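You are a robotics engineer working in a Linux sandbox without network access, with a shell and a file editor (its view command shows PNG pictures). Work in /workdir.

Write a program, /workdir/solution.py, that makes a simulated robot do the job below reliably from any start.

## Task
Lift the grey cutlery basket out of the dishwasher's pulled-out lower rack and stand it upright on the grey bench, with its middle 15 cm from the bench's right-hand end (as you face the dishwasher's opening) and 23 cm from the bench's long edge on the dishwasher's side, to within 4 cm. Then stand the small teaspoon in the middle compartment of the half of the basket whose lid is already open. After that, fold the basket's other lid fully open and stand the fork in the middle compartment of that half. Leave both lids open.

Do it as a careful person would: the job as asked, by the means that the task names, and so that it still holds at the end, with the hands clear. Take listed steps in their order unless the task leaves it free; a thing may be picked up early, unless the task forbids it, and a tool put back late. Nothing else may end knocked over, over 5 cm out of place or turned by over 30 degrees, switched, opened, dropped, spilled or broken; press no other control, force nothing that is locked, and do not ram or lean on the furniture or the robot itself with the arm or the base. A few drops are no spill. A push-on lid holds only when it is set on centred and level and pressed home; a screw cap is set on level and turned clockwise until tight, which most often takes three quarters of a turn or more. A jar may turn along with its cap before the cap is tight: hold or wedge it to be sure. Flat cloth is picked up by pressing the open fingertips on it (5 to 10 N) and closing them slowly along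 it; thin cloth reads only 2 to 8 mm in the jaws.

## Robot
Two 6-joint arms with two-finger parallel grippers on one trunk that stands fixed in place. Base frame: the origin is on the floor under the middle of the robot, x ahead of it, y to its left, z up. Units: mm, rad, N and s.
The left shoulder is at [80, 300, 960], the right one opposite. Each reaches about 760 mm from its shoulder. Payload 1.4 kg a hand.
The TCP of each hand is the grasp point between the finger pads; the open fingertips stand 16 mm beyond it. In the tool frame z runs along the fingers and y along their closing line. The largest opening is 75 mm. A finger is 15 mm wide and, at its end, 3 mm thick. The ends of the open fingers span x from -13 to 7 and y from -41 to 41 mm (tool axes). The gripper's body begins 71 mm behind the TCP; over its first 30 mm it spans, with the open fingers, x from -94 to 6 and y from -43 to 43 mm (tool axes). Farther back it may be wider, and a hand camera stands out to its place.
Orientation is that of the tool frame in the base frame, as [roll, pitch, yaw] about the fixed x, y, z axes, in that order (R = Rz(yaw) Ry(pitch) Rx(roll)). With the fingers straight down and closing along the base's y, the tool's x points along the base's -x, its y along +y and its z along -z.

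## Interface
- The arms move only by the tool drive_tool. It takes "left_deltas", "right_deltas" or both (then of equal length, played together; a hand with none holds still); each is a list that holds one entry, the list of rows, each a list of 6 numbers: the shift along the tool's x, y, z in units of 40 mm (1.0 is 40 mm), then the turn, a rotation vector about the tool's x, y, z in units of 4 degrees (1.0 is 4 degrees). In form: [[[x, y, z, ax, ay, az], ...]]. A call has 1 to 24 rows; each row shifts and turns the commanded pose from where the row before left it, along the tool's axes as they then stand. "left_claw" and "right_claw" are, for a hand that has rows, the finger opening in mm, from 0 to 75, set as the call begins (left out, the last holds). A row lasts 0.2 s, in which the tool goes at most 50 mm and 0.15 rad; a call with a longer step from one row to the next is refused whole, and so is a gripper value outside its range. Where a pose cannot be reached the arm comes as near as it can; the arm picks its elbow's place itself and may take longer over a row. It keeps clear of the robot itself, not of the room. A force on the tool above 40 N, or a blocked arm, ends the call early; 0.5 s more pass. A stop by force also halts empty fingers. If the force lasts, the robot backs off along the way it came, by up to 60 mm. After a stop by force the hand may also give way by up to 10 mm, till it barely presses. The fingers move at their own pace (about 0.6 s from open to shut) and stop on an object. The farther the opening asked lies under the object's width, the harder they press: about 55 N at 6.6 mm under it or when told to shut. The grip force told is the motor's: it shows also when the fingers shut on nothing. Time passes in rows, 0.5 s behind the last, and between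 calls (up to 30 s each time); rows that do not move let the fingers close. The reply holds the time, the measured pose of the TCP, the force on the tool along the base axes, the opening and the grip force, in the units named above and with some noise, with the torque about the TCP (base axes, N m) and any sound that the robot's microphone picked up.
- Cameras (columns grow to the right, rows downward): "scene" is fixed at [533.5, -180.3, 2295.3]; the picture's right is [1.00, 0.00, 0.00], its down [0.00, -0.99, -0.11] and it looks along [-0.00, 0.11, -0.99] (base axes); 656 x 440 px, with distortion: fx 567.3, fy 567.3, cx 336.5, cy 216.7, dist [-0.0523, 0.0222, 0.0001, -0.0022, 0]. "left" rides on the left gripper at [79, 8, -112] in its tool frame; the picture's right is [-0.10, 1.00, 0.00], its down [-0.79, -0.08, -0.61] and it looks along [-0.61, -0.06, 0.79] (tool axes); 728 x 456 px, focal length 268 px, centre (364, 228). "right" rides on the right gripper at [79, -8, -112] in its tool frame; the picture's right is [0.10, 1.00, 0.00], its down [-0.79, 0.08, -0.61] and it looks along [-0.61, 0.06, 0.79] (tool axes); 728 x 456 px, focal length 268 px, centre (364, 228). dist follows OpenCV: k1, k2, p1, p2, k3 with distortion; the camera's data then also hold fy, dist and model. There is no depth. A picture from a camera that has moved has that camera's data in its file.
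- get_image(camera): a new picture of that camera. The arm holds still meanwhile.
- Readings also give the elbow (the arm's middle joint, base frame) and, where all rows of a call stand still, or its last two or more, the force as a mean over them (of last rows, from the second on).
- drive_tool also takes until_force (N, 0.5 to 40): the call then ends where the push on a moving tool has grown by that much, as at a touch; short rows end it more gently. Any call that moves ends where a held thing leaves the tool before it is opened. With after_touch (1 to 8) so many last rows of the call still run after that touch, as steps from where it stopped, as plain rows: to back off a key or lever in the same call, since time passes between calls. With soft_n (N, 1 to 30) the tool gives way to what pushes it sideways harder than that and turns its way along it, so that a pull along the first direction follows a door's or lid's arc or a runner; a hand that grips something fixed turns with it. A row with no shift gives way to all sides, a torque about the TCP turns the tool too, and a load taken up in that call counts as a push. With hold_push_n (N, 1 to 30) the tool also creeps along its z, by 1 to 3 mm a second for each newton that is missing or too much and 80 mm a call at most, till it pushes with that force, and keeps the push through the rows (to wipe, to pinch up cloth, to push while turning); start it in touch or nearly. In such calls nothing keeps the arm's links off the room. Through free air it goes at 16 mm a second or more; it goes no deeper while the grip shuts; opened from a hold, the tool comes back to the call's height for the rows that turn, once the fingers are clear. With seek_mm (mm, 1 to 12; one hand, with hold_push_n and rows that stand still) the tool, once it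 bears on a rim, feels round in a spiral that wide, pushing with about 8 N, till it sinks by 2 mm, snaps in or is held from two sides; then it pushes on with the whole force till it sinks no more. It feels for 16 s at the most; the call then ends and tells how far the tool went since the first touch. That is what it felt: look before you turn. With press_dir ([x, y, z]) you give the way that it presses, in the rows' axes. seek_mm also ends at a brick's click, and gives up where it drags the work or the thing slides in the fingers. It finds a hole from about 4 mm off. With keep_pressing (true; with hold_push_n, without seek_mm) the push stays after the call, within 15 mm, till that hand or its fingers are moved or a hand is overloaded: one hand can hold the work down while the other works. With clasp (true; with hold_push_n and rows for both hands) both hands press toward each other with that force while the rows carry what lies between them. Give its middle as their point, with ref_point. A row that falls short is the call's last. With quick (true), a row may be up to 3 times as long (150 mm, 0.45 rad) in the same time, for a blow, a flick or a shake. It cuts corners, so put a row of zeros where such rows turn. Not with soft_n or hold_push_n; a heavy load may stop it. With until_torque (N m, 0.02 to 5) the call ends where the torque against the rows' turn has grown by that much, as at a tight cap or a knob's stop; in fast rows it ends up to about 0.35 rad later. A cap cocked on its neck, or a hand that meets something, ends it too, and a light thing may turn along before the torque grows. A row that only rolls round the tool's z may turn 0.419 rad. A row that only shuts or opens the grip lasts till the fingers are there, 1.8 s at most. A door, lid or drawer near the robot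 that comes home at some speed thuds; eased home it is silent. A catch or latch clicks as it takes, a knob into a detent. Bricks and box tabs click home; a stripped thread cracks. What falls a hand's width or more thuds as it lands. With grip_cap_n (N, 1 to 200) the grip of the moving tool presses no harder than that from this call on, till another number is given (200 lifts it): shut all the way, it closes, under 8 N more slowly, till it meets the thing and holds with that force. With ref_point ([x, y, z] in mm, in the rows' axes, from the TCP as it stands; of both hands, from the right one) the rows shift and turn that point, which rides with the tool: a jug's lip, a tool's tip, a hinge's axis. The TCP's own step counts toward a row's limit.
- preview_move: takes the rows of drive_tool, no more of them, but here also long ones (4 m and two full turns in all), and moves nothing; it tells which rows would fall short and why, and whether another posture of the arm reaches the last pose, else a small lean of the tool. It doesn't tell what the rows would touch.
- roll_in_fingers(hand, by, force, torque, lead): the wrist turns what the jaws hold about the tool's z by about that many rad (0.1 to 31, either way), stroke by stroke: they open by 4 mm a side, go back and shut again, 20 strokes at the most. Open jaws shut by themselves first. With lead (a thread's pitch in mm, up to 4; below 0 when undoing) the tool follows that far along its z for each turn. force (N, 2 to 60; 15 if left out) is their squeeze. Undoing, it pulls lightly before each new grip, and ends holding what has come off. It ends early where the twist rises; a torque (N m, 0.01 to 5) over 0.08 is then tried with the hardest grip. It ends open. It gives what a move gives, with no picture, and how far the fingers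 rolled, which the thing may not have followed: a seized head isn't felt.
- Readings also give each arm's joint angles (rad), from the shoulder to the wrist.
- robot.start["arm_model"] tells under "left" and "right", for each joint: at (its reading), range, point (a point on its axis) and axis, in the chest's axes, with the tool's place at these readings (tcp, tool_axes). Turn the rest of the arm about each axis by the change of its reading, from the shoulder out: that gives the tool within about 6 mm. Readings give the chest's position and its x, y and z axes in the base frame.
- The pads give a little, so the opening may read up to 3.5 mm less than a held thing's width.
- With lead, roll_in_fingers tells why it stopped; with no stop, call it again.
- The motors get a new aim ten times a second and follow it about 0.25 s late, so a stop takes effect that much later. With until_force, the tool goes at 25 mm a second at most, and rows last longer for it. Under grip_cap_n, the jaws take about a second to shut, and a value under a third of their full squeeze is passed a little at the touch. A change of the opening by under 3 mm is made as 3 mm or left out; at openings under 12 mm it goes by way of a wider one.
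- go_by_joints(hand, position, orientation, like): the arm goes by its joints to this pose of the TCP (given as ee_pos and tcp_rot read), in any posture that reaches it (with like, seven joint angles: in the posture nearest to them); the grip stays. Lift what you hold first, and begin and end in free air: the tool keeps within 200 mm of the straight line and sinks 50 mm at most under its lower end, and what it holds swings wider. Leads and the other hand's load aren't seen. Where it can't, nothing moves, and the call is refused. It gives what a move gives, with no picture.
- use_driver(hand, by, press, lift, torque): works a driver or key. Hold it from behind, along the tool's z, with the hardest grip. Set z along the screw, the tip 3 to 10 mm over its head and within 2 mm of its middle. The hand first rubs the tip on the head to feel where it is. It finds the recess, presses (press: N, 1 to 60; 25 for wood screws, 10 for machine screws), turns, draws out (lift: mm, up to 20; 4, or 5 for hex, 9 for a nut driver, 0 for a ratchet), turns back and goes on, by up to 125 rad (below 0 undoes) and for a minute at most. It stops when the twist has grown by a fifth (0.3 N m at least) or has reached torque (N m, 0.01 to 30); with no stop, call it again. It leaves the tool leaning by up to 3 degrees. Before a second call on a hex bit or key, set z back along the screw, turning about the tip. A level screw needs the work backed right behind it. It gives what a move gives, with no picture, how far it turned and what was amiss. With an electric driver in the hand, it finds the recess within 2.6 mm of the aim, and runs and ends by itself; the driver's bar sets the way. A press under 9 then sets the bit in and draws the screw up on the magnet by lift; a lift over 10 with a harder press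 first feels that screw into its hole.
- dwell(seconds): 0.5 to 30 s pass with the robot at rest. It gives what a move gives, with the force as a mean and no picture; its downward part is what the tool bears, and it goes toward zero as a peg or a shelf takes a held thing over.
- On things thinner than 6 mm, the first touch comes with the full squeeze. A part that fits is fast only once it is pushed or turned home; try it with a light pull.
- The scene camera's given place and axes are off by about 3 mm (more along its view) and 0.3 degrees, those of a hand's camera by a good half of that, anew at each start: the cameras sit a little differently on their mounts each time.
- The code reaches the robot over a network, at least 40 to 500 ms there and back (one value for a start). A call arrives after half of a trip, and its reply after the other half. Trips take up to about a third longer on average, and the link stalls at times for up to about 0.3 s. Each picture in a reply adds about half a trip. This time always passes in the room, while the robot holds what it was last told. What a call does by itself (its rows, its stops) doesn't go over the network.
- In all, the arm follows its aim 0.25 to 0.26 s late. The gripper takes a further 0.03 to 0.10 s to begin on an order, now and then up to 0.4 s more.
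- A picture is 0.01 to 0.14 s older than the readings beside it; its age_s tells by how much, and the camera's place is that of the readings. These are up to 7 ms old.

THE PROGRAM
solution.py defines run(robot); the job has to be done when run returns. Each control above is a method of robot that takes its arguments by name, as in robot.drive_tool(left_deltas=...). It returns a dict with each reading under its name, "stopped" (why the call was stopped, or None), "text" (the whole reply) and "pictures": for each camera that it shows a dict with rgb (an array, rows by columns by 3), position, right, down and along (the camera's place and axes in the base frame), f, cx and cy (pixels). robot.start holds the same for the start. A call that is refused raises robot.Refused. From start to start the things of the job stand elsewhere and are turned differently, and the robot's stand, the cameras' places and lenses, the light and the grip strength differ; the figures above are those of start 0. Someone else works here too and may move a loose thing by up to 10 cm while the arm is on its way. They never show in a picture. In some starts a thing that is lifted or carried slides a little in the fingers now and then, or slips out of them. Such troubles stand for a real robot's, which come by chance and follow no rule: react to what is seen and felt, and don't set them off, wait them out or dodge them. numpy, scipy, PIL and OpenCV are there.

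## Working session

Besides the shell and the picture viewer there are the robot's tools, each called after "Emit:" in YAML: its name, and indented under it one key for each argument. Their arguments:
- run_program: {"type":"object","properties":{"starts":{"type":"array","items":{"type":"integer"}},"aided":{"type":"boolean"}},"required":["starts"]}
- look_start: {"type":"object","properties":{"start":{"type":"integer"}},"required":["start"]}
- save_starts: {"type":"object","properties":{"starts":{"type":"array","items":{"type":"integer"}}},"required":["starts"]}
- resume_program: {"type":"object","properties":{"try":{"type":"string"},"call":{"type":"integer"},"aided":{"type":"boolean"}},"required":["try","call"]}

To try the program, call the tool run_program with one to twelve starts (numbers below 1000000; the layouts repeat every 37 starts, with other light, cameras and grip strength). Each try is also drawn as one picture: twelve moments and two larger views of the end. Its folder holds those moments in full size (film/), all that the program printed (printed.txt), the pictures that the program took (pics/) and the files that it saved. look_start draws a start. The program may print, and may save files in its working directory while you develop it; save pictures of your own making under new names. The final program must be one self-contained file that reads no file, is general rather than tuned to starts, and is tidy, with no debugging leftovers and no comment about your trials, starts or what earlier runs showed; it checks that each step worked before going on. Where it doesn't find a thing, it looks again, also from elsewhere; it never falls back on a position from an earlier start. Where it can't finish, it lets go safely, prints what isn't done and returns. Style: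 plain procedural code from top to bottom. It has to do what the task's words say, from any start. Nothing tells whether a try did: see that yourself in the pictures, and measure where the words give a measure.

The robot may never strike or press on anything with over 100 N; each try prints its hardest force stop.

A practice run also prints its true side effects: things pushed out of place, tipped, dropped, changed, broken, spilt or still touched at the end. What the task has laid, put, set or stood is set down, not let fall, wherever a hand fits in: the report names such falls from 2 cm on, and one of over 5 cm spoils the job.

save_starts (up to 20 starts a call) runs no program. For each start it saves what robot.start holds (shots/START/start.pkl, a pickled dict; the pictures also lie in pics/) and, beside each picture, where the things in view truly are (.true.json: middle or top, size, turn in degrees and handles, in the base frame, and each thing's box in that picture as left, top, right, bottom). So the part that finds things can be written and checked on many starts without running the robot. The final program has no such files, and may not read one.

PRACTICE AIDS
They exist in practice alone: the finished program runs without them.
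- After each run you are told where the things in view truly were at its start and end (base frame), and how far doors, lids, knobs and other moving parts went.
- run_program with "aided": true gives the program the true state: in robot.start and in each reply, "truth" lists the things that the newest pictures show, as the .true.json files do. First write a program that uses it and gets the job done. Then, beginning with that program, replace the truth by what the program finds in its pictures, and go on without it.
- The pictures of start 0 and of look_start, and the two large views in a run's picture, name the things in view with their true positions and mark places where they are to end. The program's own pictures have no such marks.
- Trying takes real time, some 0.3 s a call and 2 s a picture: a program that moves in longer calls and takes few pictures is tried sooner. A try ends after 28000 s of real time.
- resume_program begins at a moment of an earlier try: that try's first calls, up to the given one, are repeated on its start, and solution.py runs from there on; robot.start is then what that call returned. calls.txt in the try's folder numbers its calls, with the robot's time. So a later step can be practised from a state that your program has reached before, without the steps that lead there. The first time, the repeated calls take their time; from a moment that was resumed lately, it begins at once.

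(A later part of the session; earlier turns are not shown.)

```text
  File "solution.py", line 1390, in open_lid
    if measure_lid(hand, way[-1], half) > LID_OPEN - 7 * DEG:
       ~~~~~~~~~~~^^^^^^^^^^^^^^^^^^^^^
  File "solution.py", line 1095, in measure_lid
    cam = measure_basket(hand, pose, half)
  File "solution.py", line 1088, in measure_basket
    cam = look_from(hand, apply(WORLD['basket'], eye), apply(WORLD['basket'], points), joints_to_reach(hand, pose))
  File "solution.py", line 992, in look_from
    travel(hand, poses[likely[np.argmin(cost[likely] + np.maximum(35 - room, 0) / 6 + 100 * (room < 15))]], within=None)
    ~~~~~~^^^^^^^^^^^^^^^^^^^^^^^^^^^^^^^^^^^^^^^^^^^^^^^^^^^^^^^^^^^^^^^^^^^^^^^^^^^^^^^^^^^^^^^^^^^^^^^^^^^^^^^^^^^^^^
  File "solution.py", line 833, in travel
    raise Setback('the %s arm finds no free way' % hand)
<run_path>.Setback: the left arm finds no free way

start 134: the program ran to its end; ended at 312 s after 157 calls; force stops 0; side effects: none; picture: runs/040_start134/film.png
truly, at the start (base frame, mm): cutlery basket middle [361.0, -695.0, 946.0], turned 120.0 degrees; loading bench top [803.0, -682.0, 710.0], turned 135.0 degrees; teaspoon middle [547.0, -156.0, 717.0], turned -123.0 degrees; right basket lid middle [336.0, -653.0, 965.0], turned to -0.0 degrees (shut 0.0, open 86.0); fork middle [419.0, 12.0, 721.0], turned 76.0 degrees; basket middle right well top [341.0, -661.0, 840.0], turned 120.0 degrees; left basket lid middle [368.0, -707.0, 1001.0], turned to 86.0 degrees (shut 0.0, open 86.0); steel dishwasher lower rack middle [331.0, -744.0, 880.0], slid to 525.0 (shut 0.0, open 525.0); steel dishwasher door middle [354.0, -731.0, 764.0], turned to 90.0 degrees (shut 0.0, open 90.0);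 steel dishwasher tablet cover middle [552.0, -584.0, 814.0], slid to 66.0 (shut 0.0, open 66.0)
truly, at the end (base frame, mm): cutlery basket middle [270.0, -270.0, 852.0], turned 6.0 degrees; loading bench top [803.0, -682.0, 710.0], turned 135.0 degrees; teaspoon middle [570.0, -140.0, 717.0], turned -125.0 degrees; right basket lid middle [317.0, -259.0, 869.0], turned to -0.0 degrees (shut 0.0, open 86.0); fork middle [419.0, 12.0, 721.0], turned 76.0 degrees; basket middle right well top [314.0, -302.0, 752.0], turned 6.0 degrees; left basket lid middle [253.0, -253.0, 903.0], turned to 85.9 degrees (shut 0.0, open 86.0)
truly, parts that move: right basket lid turns from 0 (shut) to 86 (open) degrees: -0 at the start, -0 to -0 on the way, -0 at the end; left basket lid turns from 0 (shut) to 86 (open) degrees: 86 at the start, 85.1 to 86 on the way, 85.9 at the end; steel dishwasher lower rack slides from 0 (shut) to 525 (open) mm: 525 at the start, 525 to 525 on the way, 525 at the end; steel dishwasher door turns from 0 (shut) to 90 (open) degrees: 90 at the start, 90 to 90 on the way, 90 at the end; steel dishwasher tablet cover slides from 0 (shut) to 66 (open) mm: 66 at the start, 66 to 66 on the way, 66 at the end; steel dishwasher cover release key slides from 0 (shut) to 2 (open) mm: -0 at the start, -0 to -0 on the way, -0 at the end
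sket', 'confirm_basket']
basket off by [30.4 57.1 -0.1]
shift 2 2 29.999999999999996 right [  0.  35. 203.] [ 0.  0. -1.] room -0.269256591796875
basket seen None [13.7 -2.   6. ]
Setback: the right hand does not see the basket where it was
   at call 142 t 289.6 ['place_basket', 'shift_basket', 'measure_basket', 'confirm_basket']
basket off by [30.3 57.5 -0.1]
shift 2 2 24.86969785011497 right [  0. -35. 203.] [-0.  -0.3 -0.9] room -0.269256591796875
basket seen None [10.4 -0.2  5. ]
Setback: the right hand does not see the basket where it was
   at call 147 t 296.9 ['place_basket', 'shift_basket', 'measure_basket', 'confirm_basket']
basket off by [29.9 57.6 -0.1]
shift 2 2 29.999999999999996 right [  0.  35. 203.] [ 0.  0. -1.] room -0.269256591796875
basket seen None [11.8  3.3  6. ]
Setback: the right hand does not see the basket where it was
   at call 152 t 303.9 ['place_basket', 'shift_basket', 'measure_basket', 'confirm_basket']
basket off by [30.4 57.3 -0.1]
shift 2 2 27.39527733499605 right [  0.  35. 203.] [-0.  -0.2 -1. ] room -0.269256591796875
basket seen None [10.8 -3.4  7. ]
Setback: the right hand does not see the basket where it was
   at call 157 t 310.3 ['place_basket', 'shift_basket', 'measure_basket', 'confirm_basket']
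Traceback (most recent call last):
  File "solution.py", line 1792, in run
    try: _run(_Spy(robot))
         ~~~~^^^^^^^^^^^^^
  File "solution.py", line 1760, in run
    while steps and attempt(*steps[0][1:]):
                    ~~~~~~~^^^^^^^^^^^^^^^
  File "solution.py", line 1741, in attempt
    _note(trouble)  #D
    ~~~~~^^^^^^^^^
  File "solution.py", line 1789, in _note
    if not isinstance(trouble, (Setback, WORLD['robot'].Refused)) or _SEEN.count(_SEEN[-1]) >= 5: raise trouble
                                                                                                  ^^^^^^^^^^^^^
  File "solution.py", line 1737, in attempt
    step(*args)
    ~~~~^^^^^^^
  File "solution.py", line 1356, in place_basket
    shift_basket()
    ~~~~~~~~~~~~^^
  File "solution.py", line 1316, in shift_basket
    measure_basket(hand, backed(from_above @ grip, 45))
    ~~~~~~~~~~~~~~^^^^^^^^^^^^^^^^^^^^^^^^^^^^^^^^^^^^^
  File "solution.py", line 1089, in measure_basket
    confirm_basket(cam)
    ~~~~~~~~~~~~~~^^^^^
  File "solution.py", line 1080, in confirm_basket
    raise Setback('the %s hand does not see the basket where it was' % cam['name'])
<run_path>.Setback: the right hand does not see the basket where it was

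start 46: the program ran to its end; ended at 924 s after 482 calls; force stops 0; side effects: none; picture: runs/040_start46/film.png
truly, at the start (base frame, mm): cutlery basket middle [696.0, -236.0, 946.0], turned 165.0 degrees; loading bench top [1000.0, 85.0, 710.0], turned -180.0 degrees; teaspoon middle [460.0, 351.0, 717.0], turned 83.0 degrees; right basket lid middle [649.0, -224.0, 965.0], turned to -0.0 degrees (shut 0.0, open 86.0); fork middle [241.0, 358.0, 721.0], turned -93.0 degrees; basket middle right well top [659.0, -226.0, 840.0], turned 165.0 degrees; steel dishwasher lower rack middle [710.0, -292.0, 880.0], slid to 525.0 (shut 0.0, open 525.0); left basket lid middle [710.0, -240.0, 1001.0], turned to 86.0 degrees (shut 0.0, open 86.0); steel dishwasher door middle [717.0, -266.0, 764.0], turned to 90.0 degrees (shut 0.0, open 90.0)
truly, at the end (base frame, mm): cutlery basket middle [336.0, -47.0, 819.0], turned -105.0 degrees; loading bench top [1000.0, 85.0, 710.0], turned -180.0 degrees; teaspoon middle [344.0, -17.0, 781.0], turned 62.0 degrees; right basket lid middle [332.0, -61.0, 874.0], turned to 86.0 degrees (shut 0.0, open 86.0); fork middle [322.0, -109.0, 804.0], turned 65.0 degrees; left basket lid middle [339.0, -33.0, 874.0], turned to 85.9 degrees (shut 0.0, open 86.0)
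truly, parts that move: right basket lid turns from 0 (shut) to 86 (open) degrees: -0 at the start, -0 to 86 on the way, 86 at the end; steel dishwasher lower rack slides from 0 (shut) to 525 (open) mm: 525 at the start, 525 to 525 on the way, 525 at the end; left basket lid turns from 0 (shut) to 86 (open) degrees: 86 at the start, 85.9 to 86 on the way, 85.9 at the end; steel dishwasher door turns from 0 (shut) to 90 (open) degrees: 90 at the start, 90 to 90 on the way, 90 at the end; steel dishwasher tablet cover slides from 0 (shut) to 66 (open) mm: 66 at the start, 66 to 66 on the way, 66 at the end; front cup shelf turns from 0 (shut) to 95 (open) degrees: -0 at the start, -0 to -0 on the way, -0 at the end; steel dishwasher cover release key slides from 0 (shut) to 2 (open) mm: -0 at the start, -0 to -0 on the way, -0 at the end; steel dishwasher programme dial turns from 0 (shut) to 135 (open) degrees: 90 at the start, 90 to 90 on the way, 90 at the end
ay
   at call 389 t 749.3 ['stand_piece', 'pick_up']
basket off by [ 3.5  5.5 -0.2]
fork options 14r64/-56 13r56/-72 13r64/-72 13r56/-56 12r74/-56 10r48/-56u 10r48/-72u 10r56/-72u [17.2 25.1 23.4 18.6 12.6 30.  15.4 22. ]
fork seen [412.3 186.9 711.3] 1.7064923824965716
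fork tracked [403.3 187.3 711.3] 1.251163735384059 0.27594816646075443
412 touch r t 790.3 p [327.5 185.9 727.3] err [0.6 0.3 7.3] [ 0.5 -0.3  0.1] F [-0.7, -5.6, 3.0] open 49.6
sits [-75.    2.2  15.8] [-76.3   0.   18.8] 10.3
in hand 0.62 [ 2.8 -1.4  0.1] [-0.3 -0.   0.1]
Setback: the right arm was stopped in row 6 (right hand): the held thing left the tool; the commanded pose is now the measured one
   at call 417 t 797.3 ['stand_piece', 'put_in_basket', 'poise_piece', 'measure_basket', 'look_from', 'travel', 'drive']
find fork [466.2  23.  710. ] [('fork', np.float64(0.28), array([445., 160.]))]
basket off by [ 3.6  5.4 -0.1]
fork options 14r64/-56 13r56/-72 13r64/-72 13r56/-56 12r74/-56 10r48/-72u 10r56/-72u 9r48/-56u [25.9 30.  30.  28.  14.8 30.  24.7 30. ]
fork seen [436.4 179.1 709.8] -3.0251517826902106
fork tracked [434.6 176.9 711.4] -3.3112275038411547 0.32821403460603166
443 touch r t 856.6 p [373.  180.7 726. ] err [0.7 0.2 5.7] [-0.2 -0.4  0.1] F [-4.1, -10.4, 5.4] open 49.9
sits [-61.5   2.6  15.2] [-62.5   0.   18.9] 9.4
in hand 0.58 [ 0.4 -3.2  0.1] [-0.1 -0.  -1.3]
basket seen [-9.4  6.8  6.8] [ 73.5 -52.   23. ]
in hand 0.37 [-9.5  1.9 -0.8] [0.3 0.1 2.6]
basket seen [-0.7 -2.6  5.4] [ 64.8 -85.6  23. ]
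standing 13.426513671875 [ 66.   -2.3 167.1] 0
basket seen [ 3.  -0.9 -0.5] [ 60.9 -60.6  24. ]
457 foot [ 57.2   1.3 132.4] r t 883.2 p [ 311.1 -105.  1011.6] err [-0.  -0.8  0.4] [-0.1 -0.1  0.1] F [-0.3, -0.6, 2.8] open 9.4
459 foot [56.1  0.2 97. ] r t 885.5 p [ 310.6 -104.3  976.2] err [-0.5 -0.1 -0. ] [ 0.2 -0.1 -0.1] F [0.0, -0.4, 2.4] open 9.4
460 foot [57.1  0.1 57.3] r t 887.1 p [ 311.1 -105.4  936.5] err [ 0.  -1.2  0.3] [ 0.2  0.3 -0.1] F [-0.4, 0.3, 2.1] open 9.4
461 foot [57.2  0.1 21.9] r t 888.5 p [ 311.1 -105.4  901. ] err [ 0.  -1.2 -0.2] [ 0.2  0.3 -0.1] F [-2.8, -1.0, 2.2] open 9.4
469 touch [49.7  6.1 -3.1] 26 r t 895.2 p [ 314.9 -102.4  875.8] err [3.8 1.8 6.5] [ 1.2 -1.2  0.2] F [0.5, -0.3, 2.8] open 9.4
basket off by [ 3.5  5.4 -0.2]
basket seen [-10.1   1.8   7.2] [  67.7 -114.7   24. ]
lid 1 91.0 0.47541952
basket off by [ 3.4  5.4 -0.1]
basket seen [-2.7  4.7 -2. ] [ 77.6 -19.   24. ]
lid -1 91.75 0.6757241
basket off by [ 3.5  5.3 -0.2]
Done.

start 1045: the program ran to its end; ended at 508 s after 270 calls; force stops 0; side effects: none; picture: runs/040_start1045/film.png
truly, at the start (base frame, mm): cutlery basket middle [696.0, -236.0, 946.0], turned 165.0 degrees; loading bench top [1000.0, 85.0, 710.0], turned -180.0 degrees; teaspoon middle [460.0, 351.0, 717.0], turned 83.0 degrees; basket middle left well top [734.0, -246.0, 840.0], turned 165.0 degrees; right basket lid middle [649.0, -224.0, 965.0], turned to -0.0 degrees (shut 0.0, open 86.0); fork middle [241.0, 358.0, 721.0], turned -93.0 degrees; basket middle right well top [659.0, -226.0, 840.0], turned 165.0 degrees; steel dishwasher lower rack middle [710.0, -292.0, 880.0], slid to 525.0 (shut 0.0, open 525.0); left basket lid middle [710.0, -240.0, 1001.0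], turned to 86.0 degrees (shut 0.0, open 86.0); steel dishwasher door middle [717.0, -266.0, 764.0], turned to 90.0 degrees (shut 0.0, open 90.0)
truly, at the end (base frame, mm): cutlery basket middle [333.0, -33.0, 819.0], turned -105.0 degrees; loading bench top [1000.0, 85.0, 710.0], turned -180.0 degrees; teaspoon middle [342.0, 5.0, 779.0], turned 43.0 degrees; right basket lid middle [330.0, -47.0, 874.0], turned to 86.0 degrees (shut 0.0, open 86.0); fork middle [328.0, -71.0, 809.0], turned -107.0 degrees; left basket lid middle [337.0, -18.0, 874.0], turned to 86.0 degrees (shut 0.0, open 86.0)
truly, parts that move: right basket lid turns from 0 (shut) to 86 (open) degrees: -0 at the start, -0 to 86 on the way, 86 at the end; steel dishwasher lower rack slides from 0 (shut) to 525 (open) mm: 525 at the start, 525 to 525 on the way, 525 at the end; left basket lid turns from 0 (shut) to 86 (open) degrees: 86 at the start, 85.9 to 86 on the way, 86 at the end; steel dishwasher door turns from 0 (shut) to 90 (open) degrees: 90 at the start, 90 to 90 on the way, 90 at the end; steel dishwasher tablet cover slides from 0 (shut) to 66 (open) mm: 66 at the start, 66 to 66 on the way, 66 at the end; steel dishwasher cover release key slides from 0 (shut) to 2 (open) mm: -0 at the start, -0 to -0 on the way, -0 at the end
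91.4  24. ]
lid 1 -0.5 0.841659
lid plan 45.33662785485201 right [-51.4   1.8 -24.7]
167 swept r t 329.4 p [320.  -70.4 919.2] err [-2.   0.1 -0.1] [0.  0.5 0.7] F [-3.0, -2.7, 0.4] open 0.0
basket off by [ 2.5 21.7 -0. ]
basket seen [ -0.6 -10.5  -2.1] [ 58.2 -76.   24. ]
lid 1 86.5 0.50642455
basket off by [ 3.1 21.8 -0. ]
fork options 13r64/-72 13r56/-56 13r64/-56 13r56/-72 12r74/-56 10r56/-56u 10r48/-72u 9r56/-72u [-255.2 -255.2 -255.2 -255.2 -255.2 -255.2 -255.2 -255.2]
relay fork 22.64715576171875 left [419.6 198.  710. ] 0.0 [-0.1  0.  -1. ] 0.0
fork seen [236.2 373.1 713.4] -93.0241173405
fork tracked [239.1 377.7 715.1] -93.52405047092209 0.37898201143467863
193 touch l t 381.3 p [242.8 434.6 726.9] err [0.2 0.3 4.6] [0.7 0.  0.6] F [-3.1, -3.2, 15.4] open 49.5
sits [-58.2   0.8  11.6] [-56.7   0.   17.2] 10.2
in hand 0.0 [-0.  0.  0.] [-0.  0. -0.]
basket off by [ 3. 22. -0.]
fork options 13r64/-72 13r56/-56 13r64/-56 13r56/-72 12r74/-56 10r56/-56u 10r48/-72u 9r56/-72u [  15.7   25.8   16.8   16.8 -255.2 -255.2    9.7    3.1]
fork seen [424.  205.4 713.9] 0.13977727077707616
fork tracked [423.9 203.2 714.3] 0.0765957199163971 0.34833775666307576
231 touch r t 441.7 p [361.7 203.5 726.9] err [0.3 0.3 7.7] [ 0.4 -0.  -0.1] F [-2.8, -9.1, 4.5] open 49.8
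sits [-61.6   2.3  12.8] [-62.5   0.   18.9] 9.6
in hand 0.63 [-0.3 -1.7  0. ] [ 0.2  0.  -0.4]
basket seen [-2.8 -1.7  9.9] [  57.6 -108.9   23. ]
in hand 0.29 [-15.4   1.1   0.4] [ 0.2 -0.1  2.6]
basket seen [-1.4  1.3  1. ] [ 73.3 -51.9  24. ]
standing 13.511459350585938 [ 64.6   1.5 166.6] 0
basket seen [ 1.5  0.1 -0.5] [ 72.3 -55.   24. ]
246 foot [ 58.6   0.8 132.2] r t 468.5 p [ 315.2  -94.6 1011.7] err [ 1.  -0.5  0.1] [-0.2 -0.  -0.2] F [0.0, -0.6, 2.2] open 9.6
247 foot [57.7  0.1 96.9] r t 470.0 p [314.8 -93.8 976.5] err [ 0.6  0.3 -0.1] [-0.1 -0.  -0.1] F [1.7, -1.5, 3.4] open 9.6
248 foot [59.1 -0.4 56.2] r t 471.6 p [314.2 -94.7 935.8] err [-0.1 -0.6 -0.8] [-0.2  0.1 -0.4] F [-2.1, -1.8, 1.1] open 9.6
249 foot [59.1 -0.5 21.8] r t 473.1 p [314.  -94.7 901.3] err [-0.2 -0.6 -0.3] [-0.1  0.  -0.3] F [-2.3, -1.2, 2.8] open 9.6
257 touch [49.7  5.7 -2.9] 26 r t 480.0 p [319.  -90.6 876.5] err [4.8 3.5 6.9] [ 1.1 -1.2 -0. ] F [-3.1, -0.2, 5.4] open 9.6
basket off by [ 2.7 21.9 -0. ]
basket seen [-4.2 -0.5  9.1] [ 66.6 -85.7  24. ]
lid 1 90.25 0.48101175
basket off by [ 2.8 22.  -0. ]
basket seen [-1.4  1.5  2.5] [ 80.2 -20.3  24. ]
lid -1 91.0 0.69187236
basket off by [ 2.7 21.9 -0. ]
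Done.

start 1078: the program ran to its end; ended at 1438 s after 546 calls; force stops 0; side effects: fork is still touched; picture: runs/040_start1078/film.png
truly, at the start (base frame, mm): cutlery basket middle [696.0, -286.0, 946.0], turned 165.0 degrees; teaspoon middle [509.0, 199.0, 717.0], turned 136.0 degrees; right basket lid middle [649.0, -274.0, 965.0], turned to -0.0 degrees (shut 0.0, open 86.0); fork middle [321.0, 310.0, 721.0], turned -20.0 degrees; steel dishwasher lower rack middle [710.0, -342.0, 880.0], slid to 525.0 (shut 0.0, open 525.0); left basket lid middle [710.0, -290.0, 1001.0], turned to 86.0 degrees (shut 0.0, open 86.0); steel dishwasher door middle [717.0, -316.0, 764.0], turned to 90.0 degrees (shut 0.0, open 90.0)
truly, at the end (base frame, mm): cutlery basket middle [335.0, -88.0, 819.0], turned -104.0 degrees; teaspoon middle [335.0, -48.0, 774.0], turned 38.0 degrees; basket middle left well top [344.0, -50.0, 713.0], turned -104.0 degrees; right basket lid middle [332.0, -103.0, 874.0], turned to 86.0 degrees (shut 0.0, open 86.0); fork middle [212.0, -69.0, 847.0], turned -48.0 degrees; left basket lid middle [339.0, -74.0, 874.0], turned to 86.0 degrees (shut 0.0, open 86.0); steel dishwasher lower rack middle [710.0, -342.0, 880.0], slid to 525.0 (shut 0.0, open 525.0); steel dishwasher door middle [717.0, -316.0, 764.0], turned to 90.0 degrees (shut 0.0, open 90.0); steel dishwasher tablet cover middle [753.0, -72.0, 814.0], slid to 66.0 (shut 0.0, open 66.0)
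truly, parts that move: right basket lid turns from 0 (shut) to 86 (open) degrees: -0 at the start, -0 to 86 on the way, 86 at the end; steel dishwasher lower rack slides from 0 (shut) to 525 (open) mm: 525 at the start, 525 to 525 on the way, 525 at the end; left basket lid turns from 0 (shut) to 86 (open) degrees: 86 at the start, 81.1 to 86 on the way, 86 at the end; steel dishwasher door turns from 0 (shut) to 90 (open) degrees: 90 at the start, 90 to 90 on the way, 90 at the end; steel dishwasher tablet cover slides from 0 (shut) to 66 (open) mm: 66 at the start, 66 to 66 on the way, 66 at the end; steel dishwasher cover release key slides from 0 (shut) to 2 (open) mm: -0 at the start, -0 to -0 on the way, -0 at the end; steel dishwasher programme dial turns from 0 (shut) to 135 (open) degrees: 90 at the start, 90 to 90 on the way, 90 at the end
(0.13), array([ 248., -306.]))]
find fork [ 420.9 -240.   712.4] [('fork', np.float64(0.24), array([ 413., -261.])), ('fork', np.float64(0.15), array([ 349., -207.])), ('teaspoon', np.float64(0.13), array([ 249., -183.]))]
find fork [275.5 117.5 710. ] []
find fork [505.5 117.5 710. ] [('fork', np.float64(0.11), array([444.,   3.]))]
find fork [275.5 287.5 710. ] []
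find fork [505.5 287.5 710. ] []
find fork [275.5 -72.5 710. ] [('fork', np.float64(0.16), array([ 206., -184.])), ('fork', np.float64(0.11), array([ 209., -258.])), ('teaspoon', np.float64(0.1), array([ 266., -206.])), ('teaspoon', np.float64(0.09), array([ 235., -266.])), ('teaspoon', np.float64(0.09), array([ 329., -252.]))]
find fork [ 205.9 -184.5  711.9] [('fork', np.float64(0.22), array([ 337., -183.])), ('teaspoon', np.float64(0.11), array([ 213., -162.])), ('fork', np.float64(0.1), array([ 249., -228.]))]
find fork [ 337.1 -182.8  723.7] [('fork', np.float64(0.2), array([ 346., -192.])), ('teaspoon', np.float64(0.18), array([ 238., -171.])), ('teaspoon', np.float64(0.1), array([ 383., -261.]))]
find fork [505.5 -72.5 710. ] []
find fork [ 275.5 -252.5  710. ] [('teaspoon', np.float64(0.21), array([ 410., -304.])), ('fork', np.float64(0.16), array([ 339., -200.])), ('teaspoon', np.float64(0.13), array([ 249., -167.])), ('fork', np.float64(0.13), array([ 431., -208.]))]
find fork [ 505.5 -252.5  710. ] [('fork', np.float64(0.18), array([ 344., -196.])), ('teaspoon', np.float64(0.14), array([ 401., -244.])), ('fork', np.float64(0.14), array([ 382., -277.]))]
Setback: the fork is not to be seen on the bench
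   at call 546 t 1437.0 ['stand_piece']
Traceback (most recent call last):
  File "solution.py", line 1792, in run
    try: _run(_Spy(robot))
         ~~~~^^^^^^^^^^^^^
  File "solution.py", line 1760, in run
    while steps and attempt(*steps[0][1:]):
                    ~~~~~~~^^^^^^^^^^^^^^^
  File "solution.py", line 1741, in attempt
    _note(trouble)  #D
    ~~~~~^^^^^^^^^
  File "solution.py", line 1789, in _note
    if not isinstance(trouble, (Setback, WORLD['robot'].Refused)) or _SEEN.count(_SEEN[-1]) >= 5: raise trouble
                                                                                                  ^^^^^^^^^^^^^
  File "solution.py", line 1737, in attempt
    step(*args)
    ~~~~^^^^^^^
  File "solution.py", line 1679, in stand_piece
    raise Setback('the %s is not to be seen on the bench' % name)
<run_path>.Setback: the fork is not to be seen on the bench

start 1156: the program ran to its end; ended at 559 s after 303 calls; force stops 1, the hardest at 40 N; side effects: none; picture: runs/040_start1156/film.png
truly, at the start (base frame, mm): cutlery basket middle [696.0, -236.0, 946.0], turned 165.0 degrees; loading bench top [1000.0, 85.0, 710.0], turned -180.0 degrees; teaspoon middle [460.0, 351.0, 717.0], turned 83.0 degrees; right basket lid middle [649.0, -224.0, 965.0], turned to -0.0 degrees (shut 0.0, open 86.0); fork middle [241.0, 358.0, 721.0], turned -93.0 degrees; basket middle right well top [659.0, -226.0, 840.0], turned 165.0 degrees; steel dishwasher lower rack middle [710.0, -292.0, 880.0], slid to 525.0 (shut 0.0, open 525.0); left basket lid middle [710.0, -240.0, 1001.0], turned to 86.0 degrees (shut 0.0, open 86.0); steel dishwasher door middle [717.0, -266.0, 764.0], turned to 90.0 degrees (shut 0.0, open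 90.0)
truly, at the end (base frame, mm): cutlery basket middle [329.0, -38.0, 819.0], turned -105.0 degrees; loading bench top [1000.0, 85.0, 710.0], turned -180.0 degrees; teaspoon middle [329.0, -4.0, 778.0], turned 15.0 degrees; right basket lid middle [326.0, -52.0, 874.0], turned to 86.0 degrees (shut 0.0, open 86.0); fork middle [318.0, -72.0, 809.0], turned -103.0 degrees; left basket lid middle [333.0, -24.0, 874.0], turned to 86.0 degrees (shut 0.0, open 86.0)
truly, parts that move: right basket lid turns from 0 (shut) to 86 (open) degrees: -0 at the start, -0 to 86 on the way, 86 at the end; steel dishwasher lower rack slides from 0 (shut) to 525 (open) mm: 525 at the start, 525 to 525 on the way, 525 at the end; left basket lid turns from 0 (shut) to 86 (open) degrees: 86 at the start, 85.3 to 86 on the way, 86 at the end; steel dishwasher door turns from 0 (shut) to 90 (open) degrees: 90 at the start, 90 to 90 on the way, 90 at the end; steel dishwasher tablet cover slides from 0 (shut) to 66 (open) mm: 66 at the start, 66 to 66 on the way, 66 at the end; steel dishwasher cover release key slides from 0 (shut) to 2 (open) mm: -0 at the start, -0 to -0 on the way, -0 at the end

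Setback: the fork is out of reach
   at call 202 t 385.7 ['stand_piece']
find fork [238.1 351.3 710. ] [('fork', np.float64(0.38), array([236., 360.])), ('fork', np.float64(0.14), array([203., 364.])), ('fork', np.float64(0.13), array([263., 356.])), ('fork', np.float64(0.11), array([209., 233.]))]
basket off by [-2.4 13.1 -0.1]
fork options 14r56/-56 13r64/-72 13r64/-56 12r56/-72 10r48/-56u 10r56/-72u 10r56/-56u 10r48/-72u [-255.2 -255.2 -255.2 -255.2 -255.2 -255.2 -255.2 -255.2]
relay fork 23.086776733398438 left [422.1 178.8 710. ] -4.800000000000009 [-0.1  0.  -1. ] 0.0
fork seen [235.2 363.6 708.8] -91.34377904261878
fork tracked [236.8 366.1 709.9] -91.28055510078818 0.2892336647970124
222 touch l t 441.4 p [235.9 422.7 726. ] err [-2.1 -0.2  4.9] [0.1 0.2 0.3] F [-3.9, -7.2, 20.9] open 49.6
sits [-57.5  -1.8  16.3] [-56.7   0.   17.2] 9.5
in hand 0.0 [0. 0. 0.] [-0. -0.  0.]
basket off by [-2.4 13.1 -0.1]
fork options 14r56/-56 13r64/-72 13r64/-56 12r56/-72 10r48/-56u 10r56/-56u 10r56/-72u 10r48/-72u [28.9 20.6 18.1 22.2 19.1 -1.4  6.8 13. ]
fork seen [415.2 181.5 713.1] -4.6244028068897745
fork tracked [409.8 181.5 713.7] -5.526210551977258 0.1739896725830552
264 touch r t 499.1 p [348.9 188.2 727.3] err [1.2 0.7 8.7] [-0.2 -0.5  0.3] F [-1.8, -7.5, 5.3] open 50.0
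sits [-60.7   5.1  13.1] [-62.5   0.   18.9] 9.9
in hand 0.63 [ 4.7 -1.8  0.2] [-0.1 -0.  -1. ]
basket seen [-6.2 10.4  7.7] [ 77.5 -82.5  23. ]
in hand 0.36 [-11.3  -0.4   0.3] [-0.3 -0.2 -2.2]
basket seen [ 0.5 -2.   1.1] [  58.4 -111.7   23. ]
standing 13.49951171875 [ 63.   -2.  171.4] 0
basket seen [ 1.9 -2.1  1.4] [  56.2 -157.1   23. ]
278 foot [ 55.    2.2 131. ] r t 520.8 p [ 308.4  -95.3 1014.4] err [ 0.1  0.4 -1. ] [-0.2 -0.2 -0.1] F [-0.3, 0.2, 1.0] open 9.9
280 foot [55.  -0.3 96.3] r t 522.9 p [307.8 -95.8 979.7] err [-0.5 -0.1 -0.7] [0.2 0.4 0.1] F [-2.7, 1.3, -4.1] open 9.9
281 foot [52.7 -0.3 57.4] r t 524.5 p [308.  -94.  940.8] err [-0.4  1.7  0.4] [0.3 0.3 0.1] F [-0.1, -0.5, 2.2] open 9.9
282 foot [53.9 -0.7 23.8] r t 525.8 p [307.5 -94.8 907.1] err [-0.8  0.9  1.8] [ 0.2  0.4 -0. ] F [-0.1, -0.3, 2.1] open 9.9
290 touch [46.9  0.4 -2.3] 26 r t 532.0 p [309.2 -91.5 880.9] err [0.8 4.2 7.5] [1.4 0.  0.2] F [-2.8, -0.8, 5.7] open 9.9
basket off by [-2.2 13.1 -0.1]
basket seen [-5.   7.6  5.5] [ 75.1 -91.9  24. ]
lid 1 89.5 0.5298117
basket off by [-2.2 13.  -0.1]
basket seen [-1.3  9.  -3.1] [79.7 70.  24. ]
lid -1 88.75 0.85993373
basket off by [-2.2 13.1 -0.1]
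Done.

start 1186: the program ran to its end; ended at 666 s after 309 calls; force stops 0; side effects: none; picture: runs/040_start1186/film.png
truly, at the start (base frame, mm): cutlery basket middle [696.0, -236.0, 946.0], turned 165.0 degrees; loading bench top [1000.0, 85.0, 710.0], turned -180.0 degrees; teaspoon middle [483.0, 158.0, 717.0], turned 2.0 degrees; right basket lid middle [649.0, -224.0, 965.0], turned to -0.0 degrees (shut 0.0, open 86.0); fork middle [302.0, 244.0, 721.0], turned 28.0 degrees; steel dishwasher lower rack middle [710.0, -292.0, 880.0], slid to 525.0 (shut 0.0, open 525.0); left basket lid middle [710.0, -240.0, 1001.0], turned to 86.0 degrees (shut 0.0, open 86.0); steel dishwasher door middle [717.0, -266.0, 764.0], turned to 90.0 degrees (shut 0.0, open 90.0)
truly, at the end (base frame, mm): cutlery basket middle [333.0, -41.0, 819.0], turned -104.0 degrees; loading bench top [1000.0, 85.0, 710.0], turned -180.0 degrees; teaspoon middle [359.0, -7.0, 778.0], turned 110.0 degrees; basket middle left well top [343.0, -3.0, 713.0], turned -104.0 degrees; right basket lid middle [329.0, -55.0, 874.0], turned to 86.0 degrees (shut 0.0, open 86.0); fork middle [326.0, -75.0, 810.0], turned -108.0 degrees; left basket lid middle [337.0, -27.0, 874.0], turned to 86.0 degrees (shut 0.0, open 86.0)
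truly, parts that move: right basket lid turns from 0 (shut) to 86 (open) degrees: -0 at the start, -0 to 86 on the way, 86 at the end; steel dishwasher lower rack slides from 0 (shut) to 525 (open) mm: 525 at the start, 525 to 525 on the way, 525 at the end; left basket lid turns from 0 (shut) to 86 (open) degrees: 86 at the start, 85.9 to 86 on the way, 86 at the end; steel dishwasher door turns from 0 (shut) to 90 (open) degrees: 90 at the start, 90 to 90 on the way, 90 at the end; steel dishwasher tablet cover slides from 0 (shut) to 66 (open) mm: 66 at the start, 66 to 66 on the way, 66 at the end; steel dishwasher cover release key slides from 0 (shut) to 2 (open) mm: -0 at the start, -0 to -0 on the way, -0 at the end
[ 85.7 -83.1  24. ]
lid 1 1.75 0.85416865
lid plan 32.68892805645065 right [-55.9  -2.7 -11. ]
192 swept r t 426.7 p [328.2 -77.5 908.8] err [-1.7 -0.5 -0.1] [ 0.2 -0.2  0.1] F [-3.2, -3.3, 1.2] open 0.0
basket off by [-1.5 13.5  0. ]
basket seen [-3.2  2.8 -3.4] [ 69.2 -43.7  24. ]
lid 1 85.0 0.5780022
basket off by [-1.5 13.5  0. ]
fork options 13r56/-56 13r64/-72 13r64/-56 13r56/-72 12r74/-56 10r56/-56u 10r56/-72u 10r48/-56u [-101.9  -95.1 -100.9  -95.8 -103.3  -43.8  -43.8  -33.5]
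relay fork 20.00384831302034 left [415.3 194.9 710. ] 0.0 [-0.4  0.  -0.9] 0.0
fork seen [287.  233.3 717.5] 27.140884764922028
fork tracked [283.8 239.6 718. ] 27.424557103913546 0.3609082808376352
218 touch l t 484.6 p [240.2 215.5 718.9] err [ 2.2 -0.3  8.1] [-0.1  0.8 -0. ] F [2.7, 0.1, 6.9] open 49.9
sits [-50.6  -0.4   0.9] [-51.7   0.   18.8] 9.4
in hand 0.0 [0. 0. 0.] [ 0.  0. -0.]
basket off by [-1.5 13.5  0. ]
fork options 13r56/-56 13r64/-72 13r64/-56 13r56/-72 12r74/-56 10r56/-56u 10r56/-72u 10r48/-56u [ 17.1  18.2  14.9  15.1 -79.6 -63.1   4.2  15.6]
fork seen [444.7 196.1 725.3] 0.20106275011401623
fork tracked [439.8 201.1 726.9] 1.1382029446067956 0.33320033446069863
268 touch r t 573.5 p [365.2 202.6 743.8] err [ 1.6  3.  20.2] [ 0.3 -0.9 -0.1] F [-4.4, -8.0, 7.4] open 49.7
sits [-72.    9.2  17.1] [-76.3   0.   18.8] 10.4
in hand 0.75 [ 5.3 -2.5  0.2] [ 0.  -0.  -1.4]
basket seen [ 0.3 -5.1 -4.8] [ 55.7 -48.5  23. ]
in hand 0.86 [-0.9  1.3 -0.4] [-0.2  0.1  0.9]
basket seen [ 3.   7.9 -8.7] [66.1 17.3 19. ]
standing 13.3973388671875 [ 54.4  -3.9 185.1] 0
basket seen [-2.5  2.5 -0.7] [69.   2.6 24. ]
284 foot [ 57.    0.4 132.1] r t 612.0 p [ 323.2  -93.1 1010.8] err [0.4 0.6 0.1] [ 0.  -0.2  0.1] F [2.9, -1.2, 0.5] open 10.3
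288 foot [58.  -0.7 96.9] r t 617.6 p [322.  -93.7 975.6] err [-0.8  0.1 -0.1] [-0.  -0.1  0.1] F [-3.7, -0.9, -2.0] open 10.3
289 foot [57.8 -1.9 56.4] r t 619.7 p [321.3 -93.  935.1] err [-1.5  0.7 -0.5] [-0.1  0.1  0.1] F [-0.4, -0.2, 2.1] open 10.3
290 foot [58.9 -2.9 21.1] r t 621.5 p [320.5 -93.2 899.8] err [-2.4  0.6 -0.9] [-0.2  0.2  0.1] F [-0.8, -1.6, 3.3] open 10.3
294 touch [51.3  1.4 12.3] 26 r t 626.3 p [323.5 -90.4 891. ] err [0.7 3.4 6.3] [ 0.9 -0.7  0.4] F [0.6, -0.7, 3.8] open 10.3
basket off by [-1.7 13.4  0. ]
basket seen [-1.6  1.6 -7.1] [ 69.6 -49.4  24. ]
lid 1 88.0 0.50790465
basket off by [-1.6 13.5  0. ]
basket seen [-16.    5.   -3.5] [78.4  4.4 24. ]
lid -1 91.75 0.7516737
basket off by [-1.6 13.5  0. ]
Done.

start 1168: the program ran to its end; ended at 414 s after 210 calls; force stops 0; side effects: none; picture: runs/040_start1168/film.png
truly, at the start (base frame, mm): cutlery basket middle [696.0, -236.0, 946.0], turned 165.0 degrees; loading bench top [1000.0, 85.0, 710.0], turned -180.0 degrees; teaspoon middle [476.0, 231.0, 717.0], turned -117.0 degrees; right basket lid middle [649.0, -224.0, 965.0], turned to -0.0 degrees (shut 0.0, open 86.0); fork middle [309.0, 191.0, 721.0], turned 81.0 degrees; basket middle right well top [659.0, -226.0, 840.0], turned 165.0 degrees; steel dishwasher lower rack middle [710.0, -292.0, 880.0], slid to 525.0 (shut 0.0, open 525.0); left basket lid middle [710.0, -240.0, 1001.0], turned to 86.0 degrees (shut 0.0, open 86.0); steel dishwasher door middle [717.0, -266.0, 764.0], turned to 90.0 degrees (shut 0.0, open 90.0)
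truly, at the end (base frame, mm): cutlery basket middle [334.0, -39.0, 819.0], turned -104.0 degrees; teaspoon middle [345.0, -12.0, 782.0], turned 80.0 degrees; basket middle left well top [344.0, -1.0, 713.0], turned -104.0 degrees; right basket lid middle [331.0, -53.0, 874.0], turned to 86.0 degrees (shut 0.0, open 86.0); fork middle [327.0, -65.0, 811.0], turned 78.0 degrees; left basket lid middle [338.0, -25.0, 874.0], turned to 86.0 degrees (shut 0.0, open 86.0)
truly, parts that move: right basket lid turns from 0 (shut) to 86 (open) degrees: -0 at the start, -0 to 86 on the way, 86 at the end; steel dishwasher lower rack slides from 0 (shut) to 525 (open) mm: 525 at the start, 525 to 525 on the way, 525 at the end; left basket lid turns from 0 (shut) to 86 (open) degrees: 86 at the start, 85.8 to 86 on the way, 86 at the end; steel dishwasher door turns from 0 (shut) to 90 (open) degrees: 90 at the start, 90 to 90 on the way, 90 at the end; steel dishwasher tablet cover slides from 0 (shut) to 66 (open) mm: 66 at the start, 66 to 66 on the way, 66 at the end; steel dishwasher cover release key slides from 0 (shut) to 2 (open) mm: -0 at the start, -0 to -0 on the way, -0 at the end
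t r t 233.4 p [322.6 -74.5 924.9] err [ 0.7 -0.1  2.7] [-0.2 -0.5  0. ] F [-3.2, -1.4, 0.5] open 0.0
basket off by [ 2.6 10.8  0.1]
basket seen [-0.6 -0.4  1.4] [ 66.2 -70.7  24. ]
lid 1 86.5 0.57499015
basket off by [ 2.5 10.8  0.1]
fork options 14r64/-56 13r64/-72 13r74/-56 13r56/-56 13r56/-72 10r56/-56u 10r56/-72u 10r48/-72u 10r48/-56u 10r64/-56u [-185.7 -182.1 -186.3 -187.5 -183.8  -51.9  -50.4  -49.7  -50.5  -44.1]
relay fork 11.404521942138672 left [300.3 258.9 710. ] 120.10000000000001 [-0.7  0.  -0.7] 0.0
fork seen [310.1 193.3 711.4] 81.26990552278806
fork tracked [313.1 197.7 710.1] 81.42144595254355 0.32424327953520327
135 touch l t 279.2 p [306.  153.6 731.1] err [-0.6 -1.6  8.5] [-0.8  0.5 -0.1] F [-6.5, 2.2, 11.3] open 49.8
sits [-45.1  -2.8  20.6] [-43.1   0.   14.6] 8.7
in hand 0.3 [11.6  0.6 -0.7] [-0.2  0.1 -1.5]
basket off by [ 2.6 10.7  0.1]
fork options 14r64/-56 13r64/-72 13r74/-56 13r56/-72 13r56/-56 10r56/-56u 10r56/-72u 10r48/-72u 10r48/-56u 10r64/-56u [  11.5    4.7    5.8   -7.2    4.2    4.6   -6.8  -11.5   -0.1 -255.2]
fork seen [289.  266.1 708.9] 118.51589320701561
fork tracked [285.  267.7 707.7] 119.00020143509671 0.32977311340626625
169 touch r t 336.3 p [312.6 215.5 719. ] err [-1.7  0.5  6.6] [ 0.1  0.1 -0.1] F [-4.7, -7.1, 4.6] open 50.1
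sits [-56.6  -3.3  12. ] [-60.3   0.   18.8] 9.2
in hand 0.42 [-3.9 -1.  -0.2] [-0.  -0.   0.4]
basket seen [-7.9 14.8  4.1] [ 76.9 -76.9  23. ]
in hand 0.3 [-8.8 -0.3 -0.8] [-0.3  0.1  0.3]
basket seen [-2.3 -8.1 10.9] [  79.6 -163.8   23. ]
standing 13.4263916015625 [ 55.8   4.  160.9] 0
basket seen [-1.8  0.2  1.6] [  64.  -104.6   24. ]
185 foot [ 58.   -0.6 132.2] r t 369.2 p [ 314.6  -84.  1006.7] err [-0.4  0.4  0.2] [-0.  -0.1  0.2] F [3.1, -0.8, 1.2] open 9.2
186 foot [56.9  0.8 97.7] r t 370.8 p [315.1 -83.8 972.2] err [0.1 0.6 0.7] [ 0.2 -0.4  0.2] F [1.3, -1.5, 3.1] open 9.2
187 foot [57.4  0.3 57.8] r t 372.4 p [314.6 -84.  932.3] err [-0.4  0.4  0.8] [ 0.1 -0.2  0.2] F [-0.4, -0.8, 2.0] open 9.2
188 foot [57.   1.1 22.6] r t 374.0 p [314.8 -83.9 897.1] err [-0.2  0.5  0.6] [ 0.1 -0.3  0.1] F [-0.9, -1.3, 2.5] open 9.2
197 touch [47.5  5.  -6.2] 26 r t 382.7 p [317.5 -79.5 868.3] err [2.5 4.9 7.8] [ 1.5 -1.6  0.7] F [1.4, -0.2, 4.6] open 9.2
basket off by [ 2.5 10.9  0.1]
basket seen [-8.4 16.4  4. ] [ 72.3 -52.9  24. ]
lid 1 87.25 0.5401343
basket off by [ 2.4 10.9  0.1]
basket seen [7.8 4.8 6. ] [79.8 -1.4 24. ]
lid -1 89.5 0.74100673
basket off by [ 2.4 10.8  0.1]
Done.
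```

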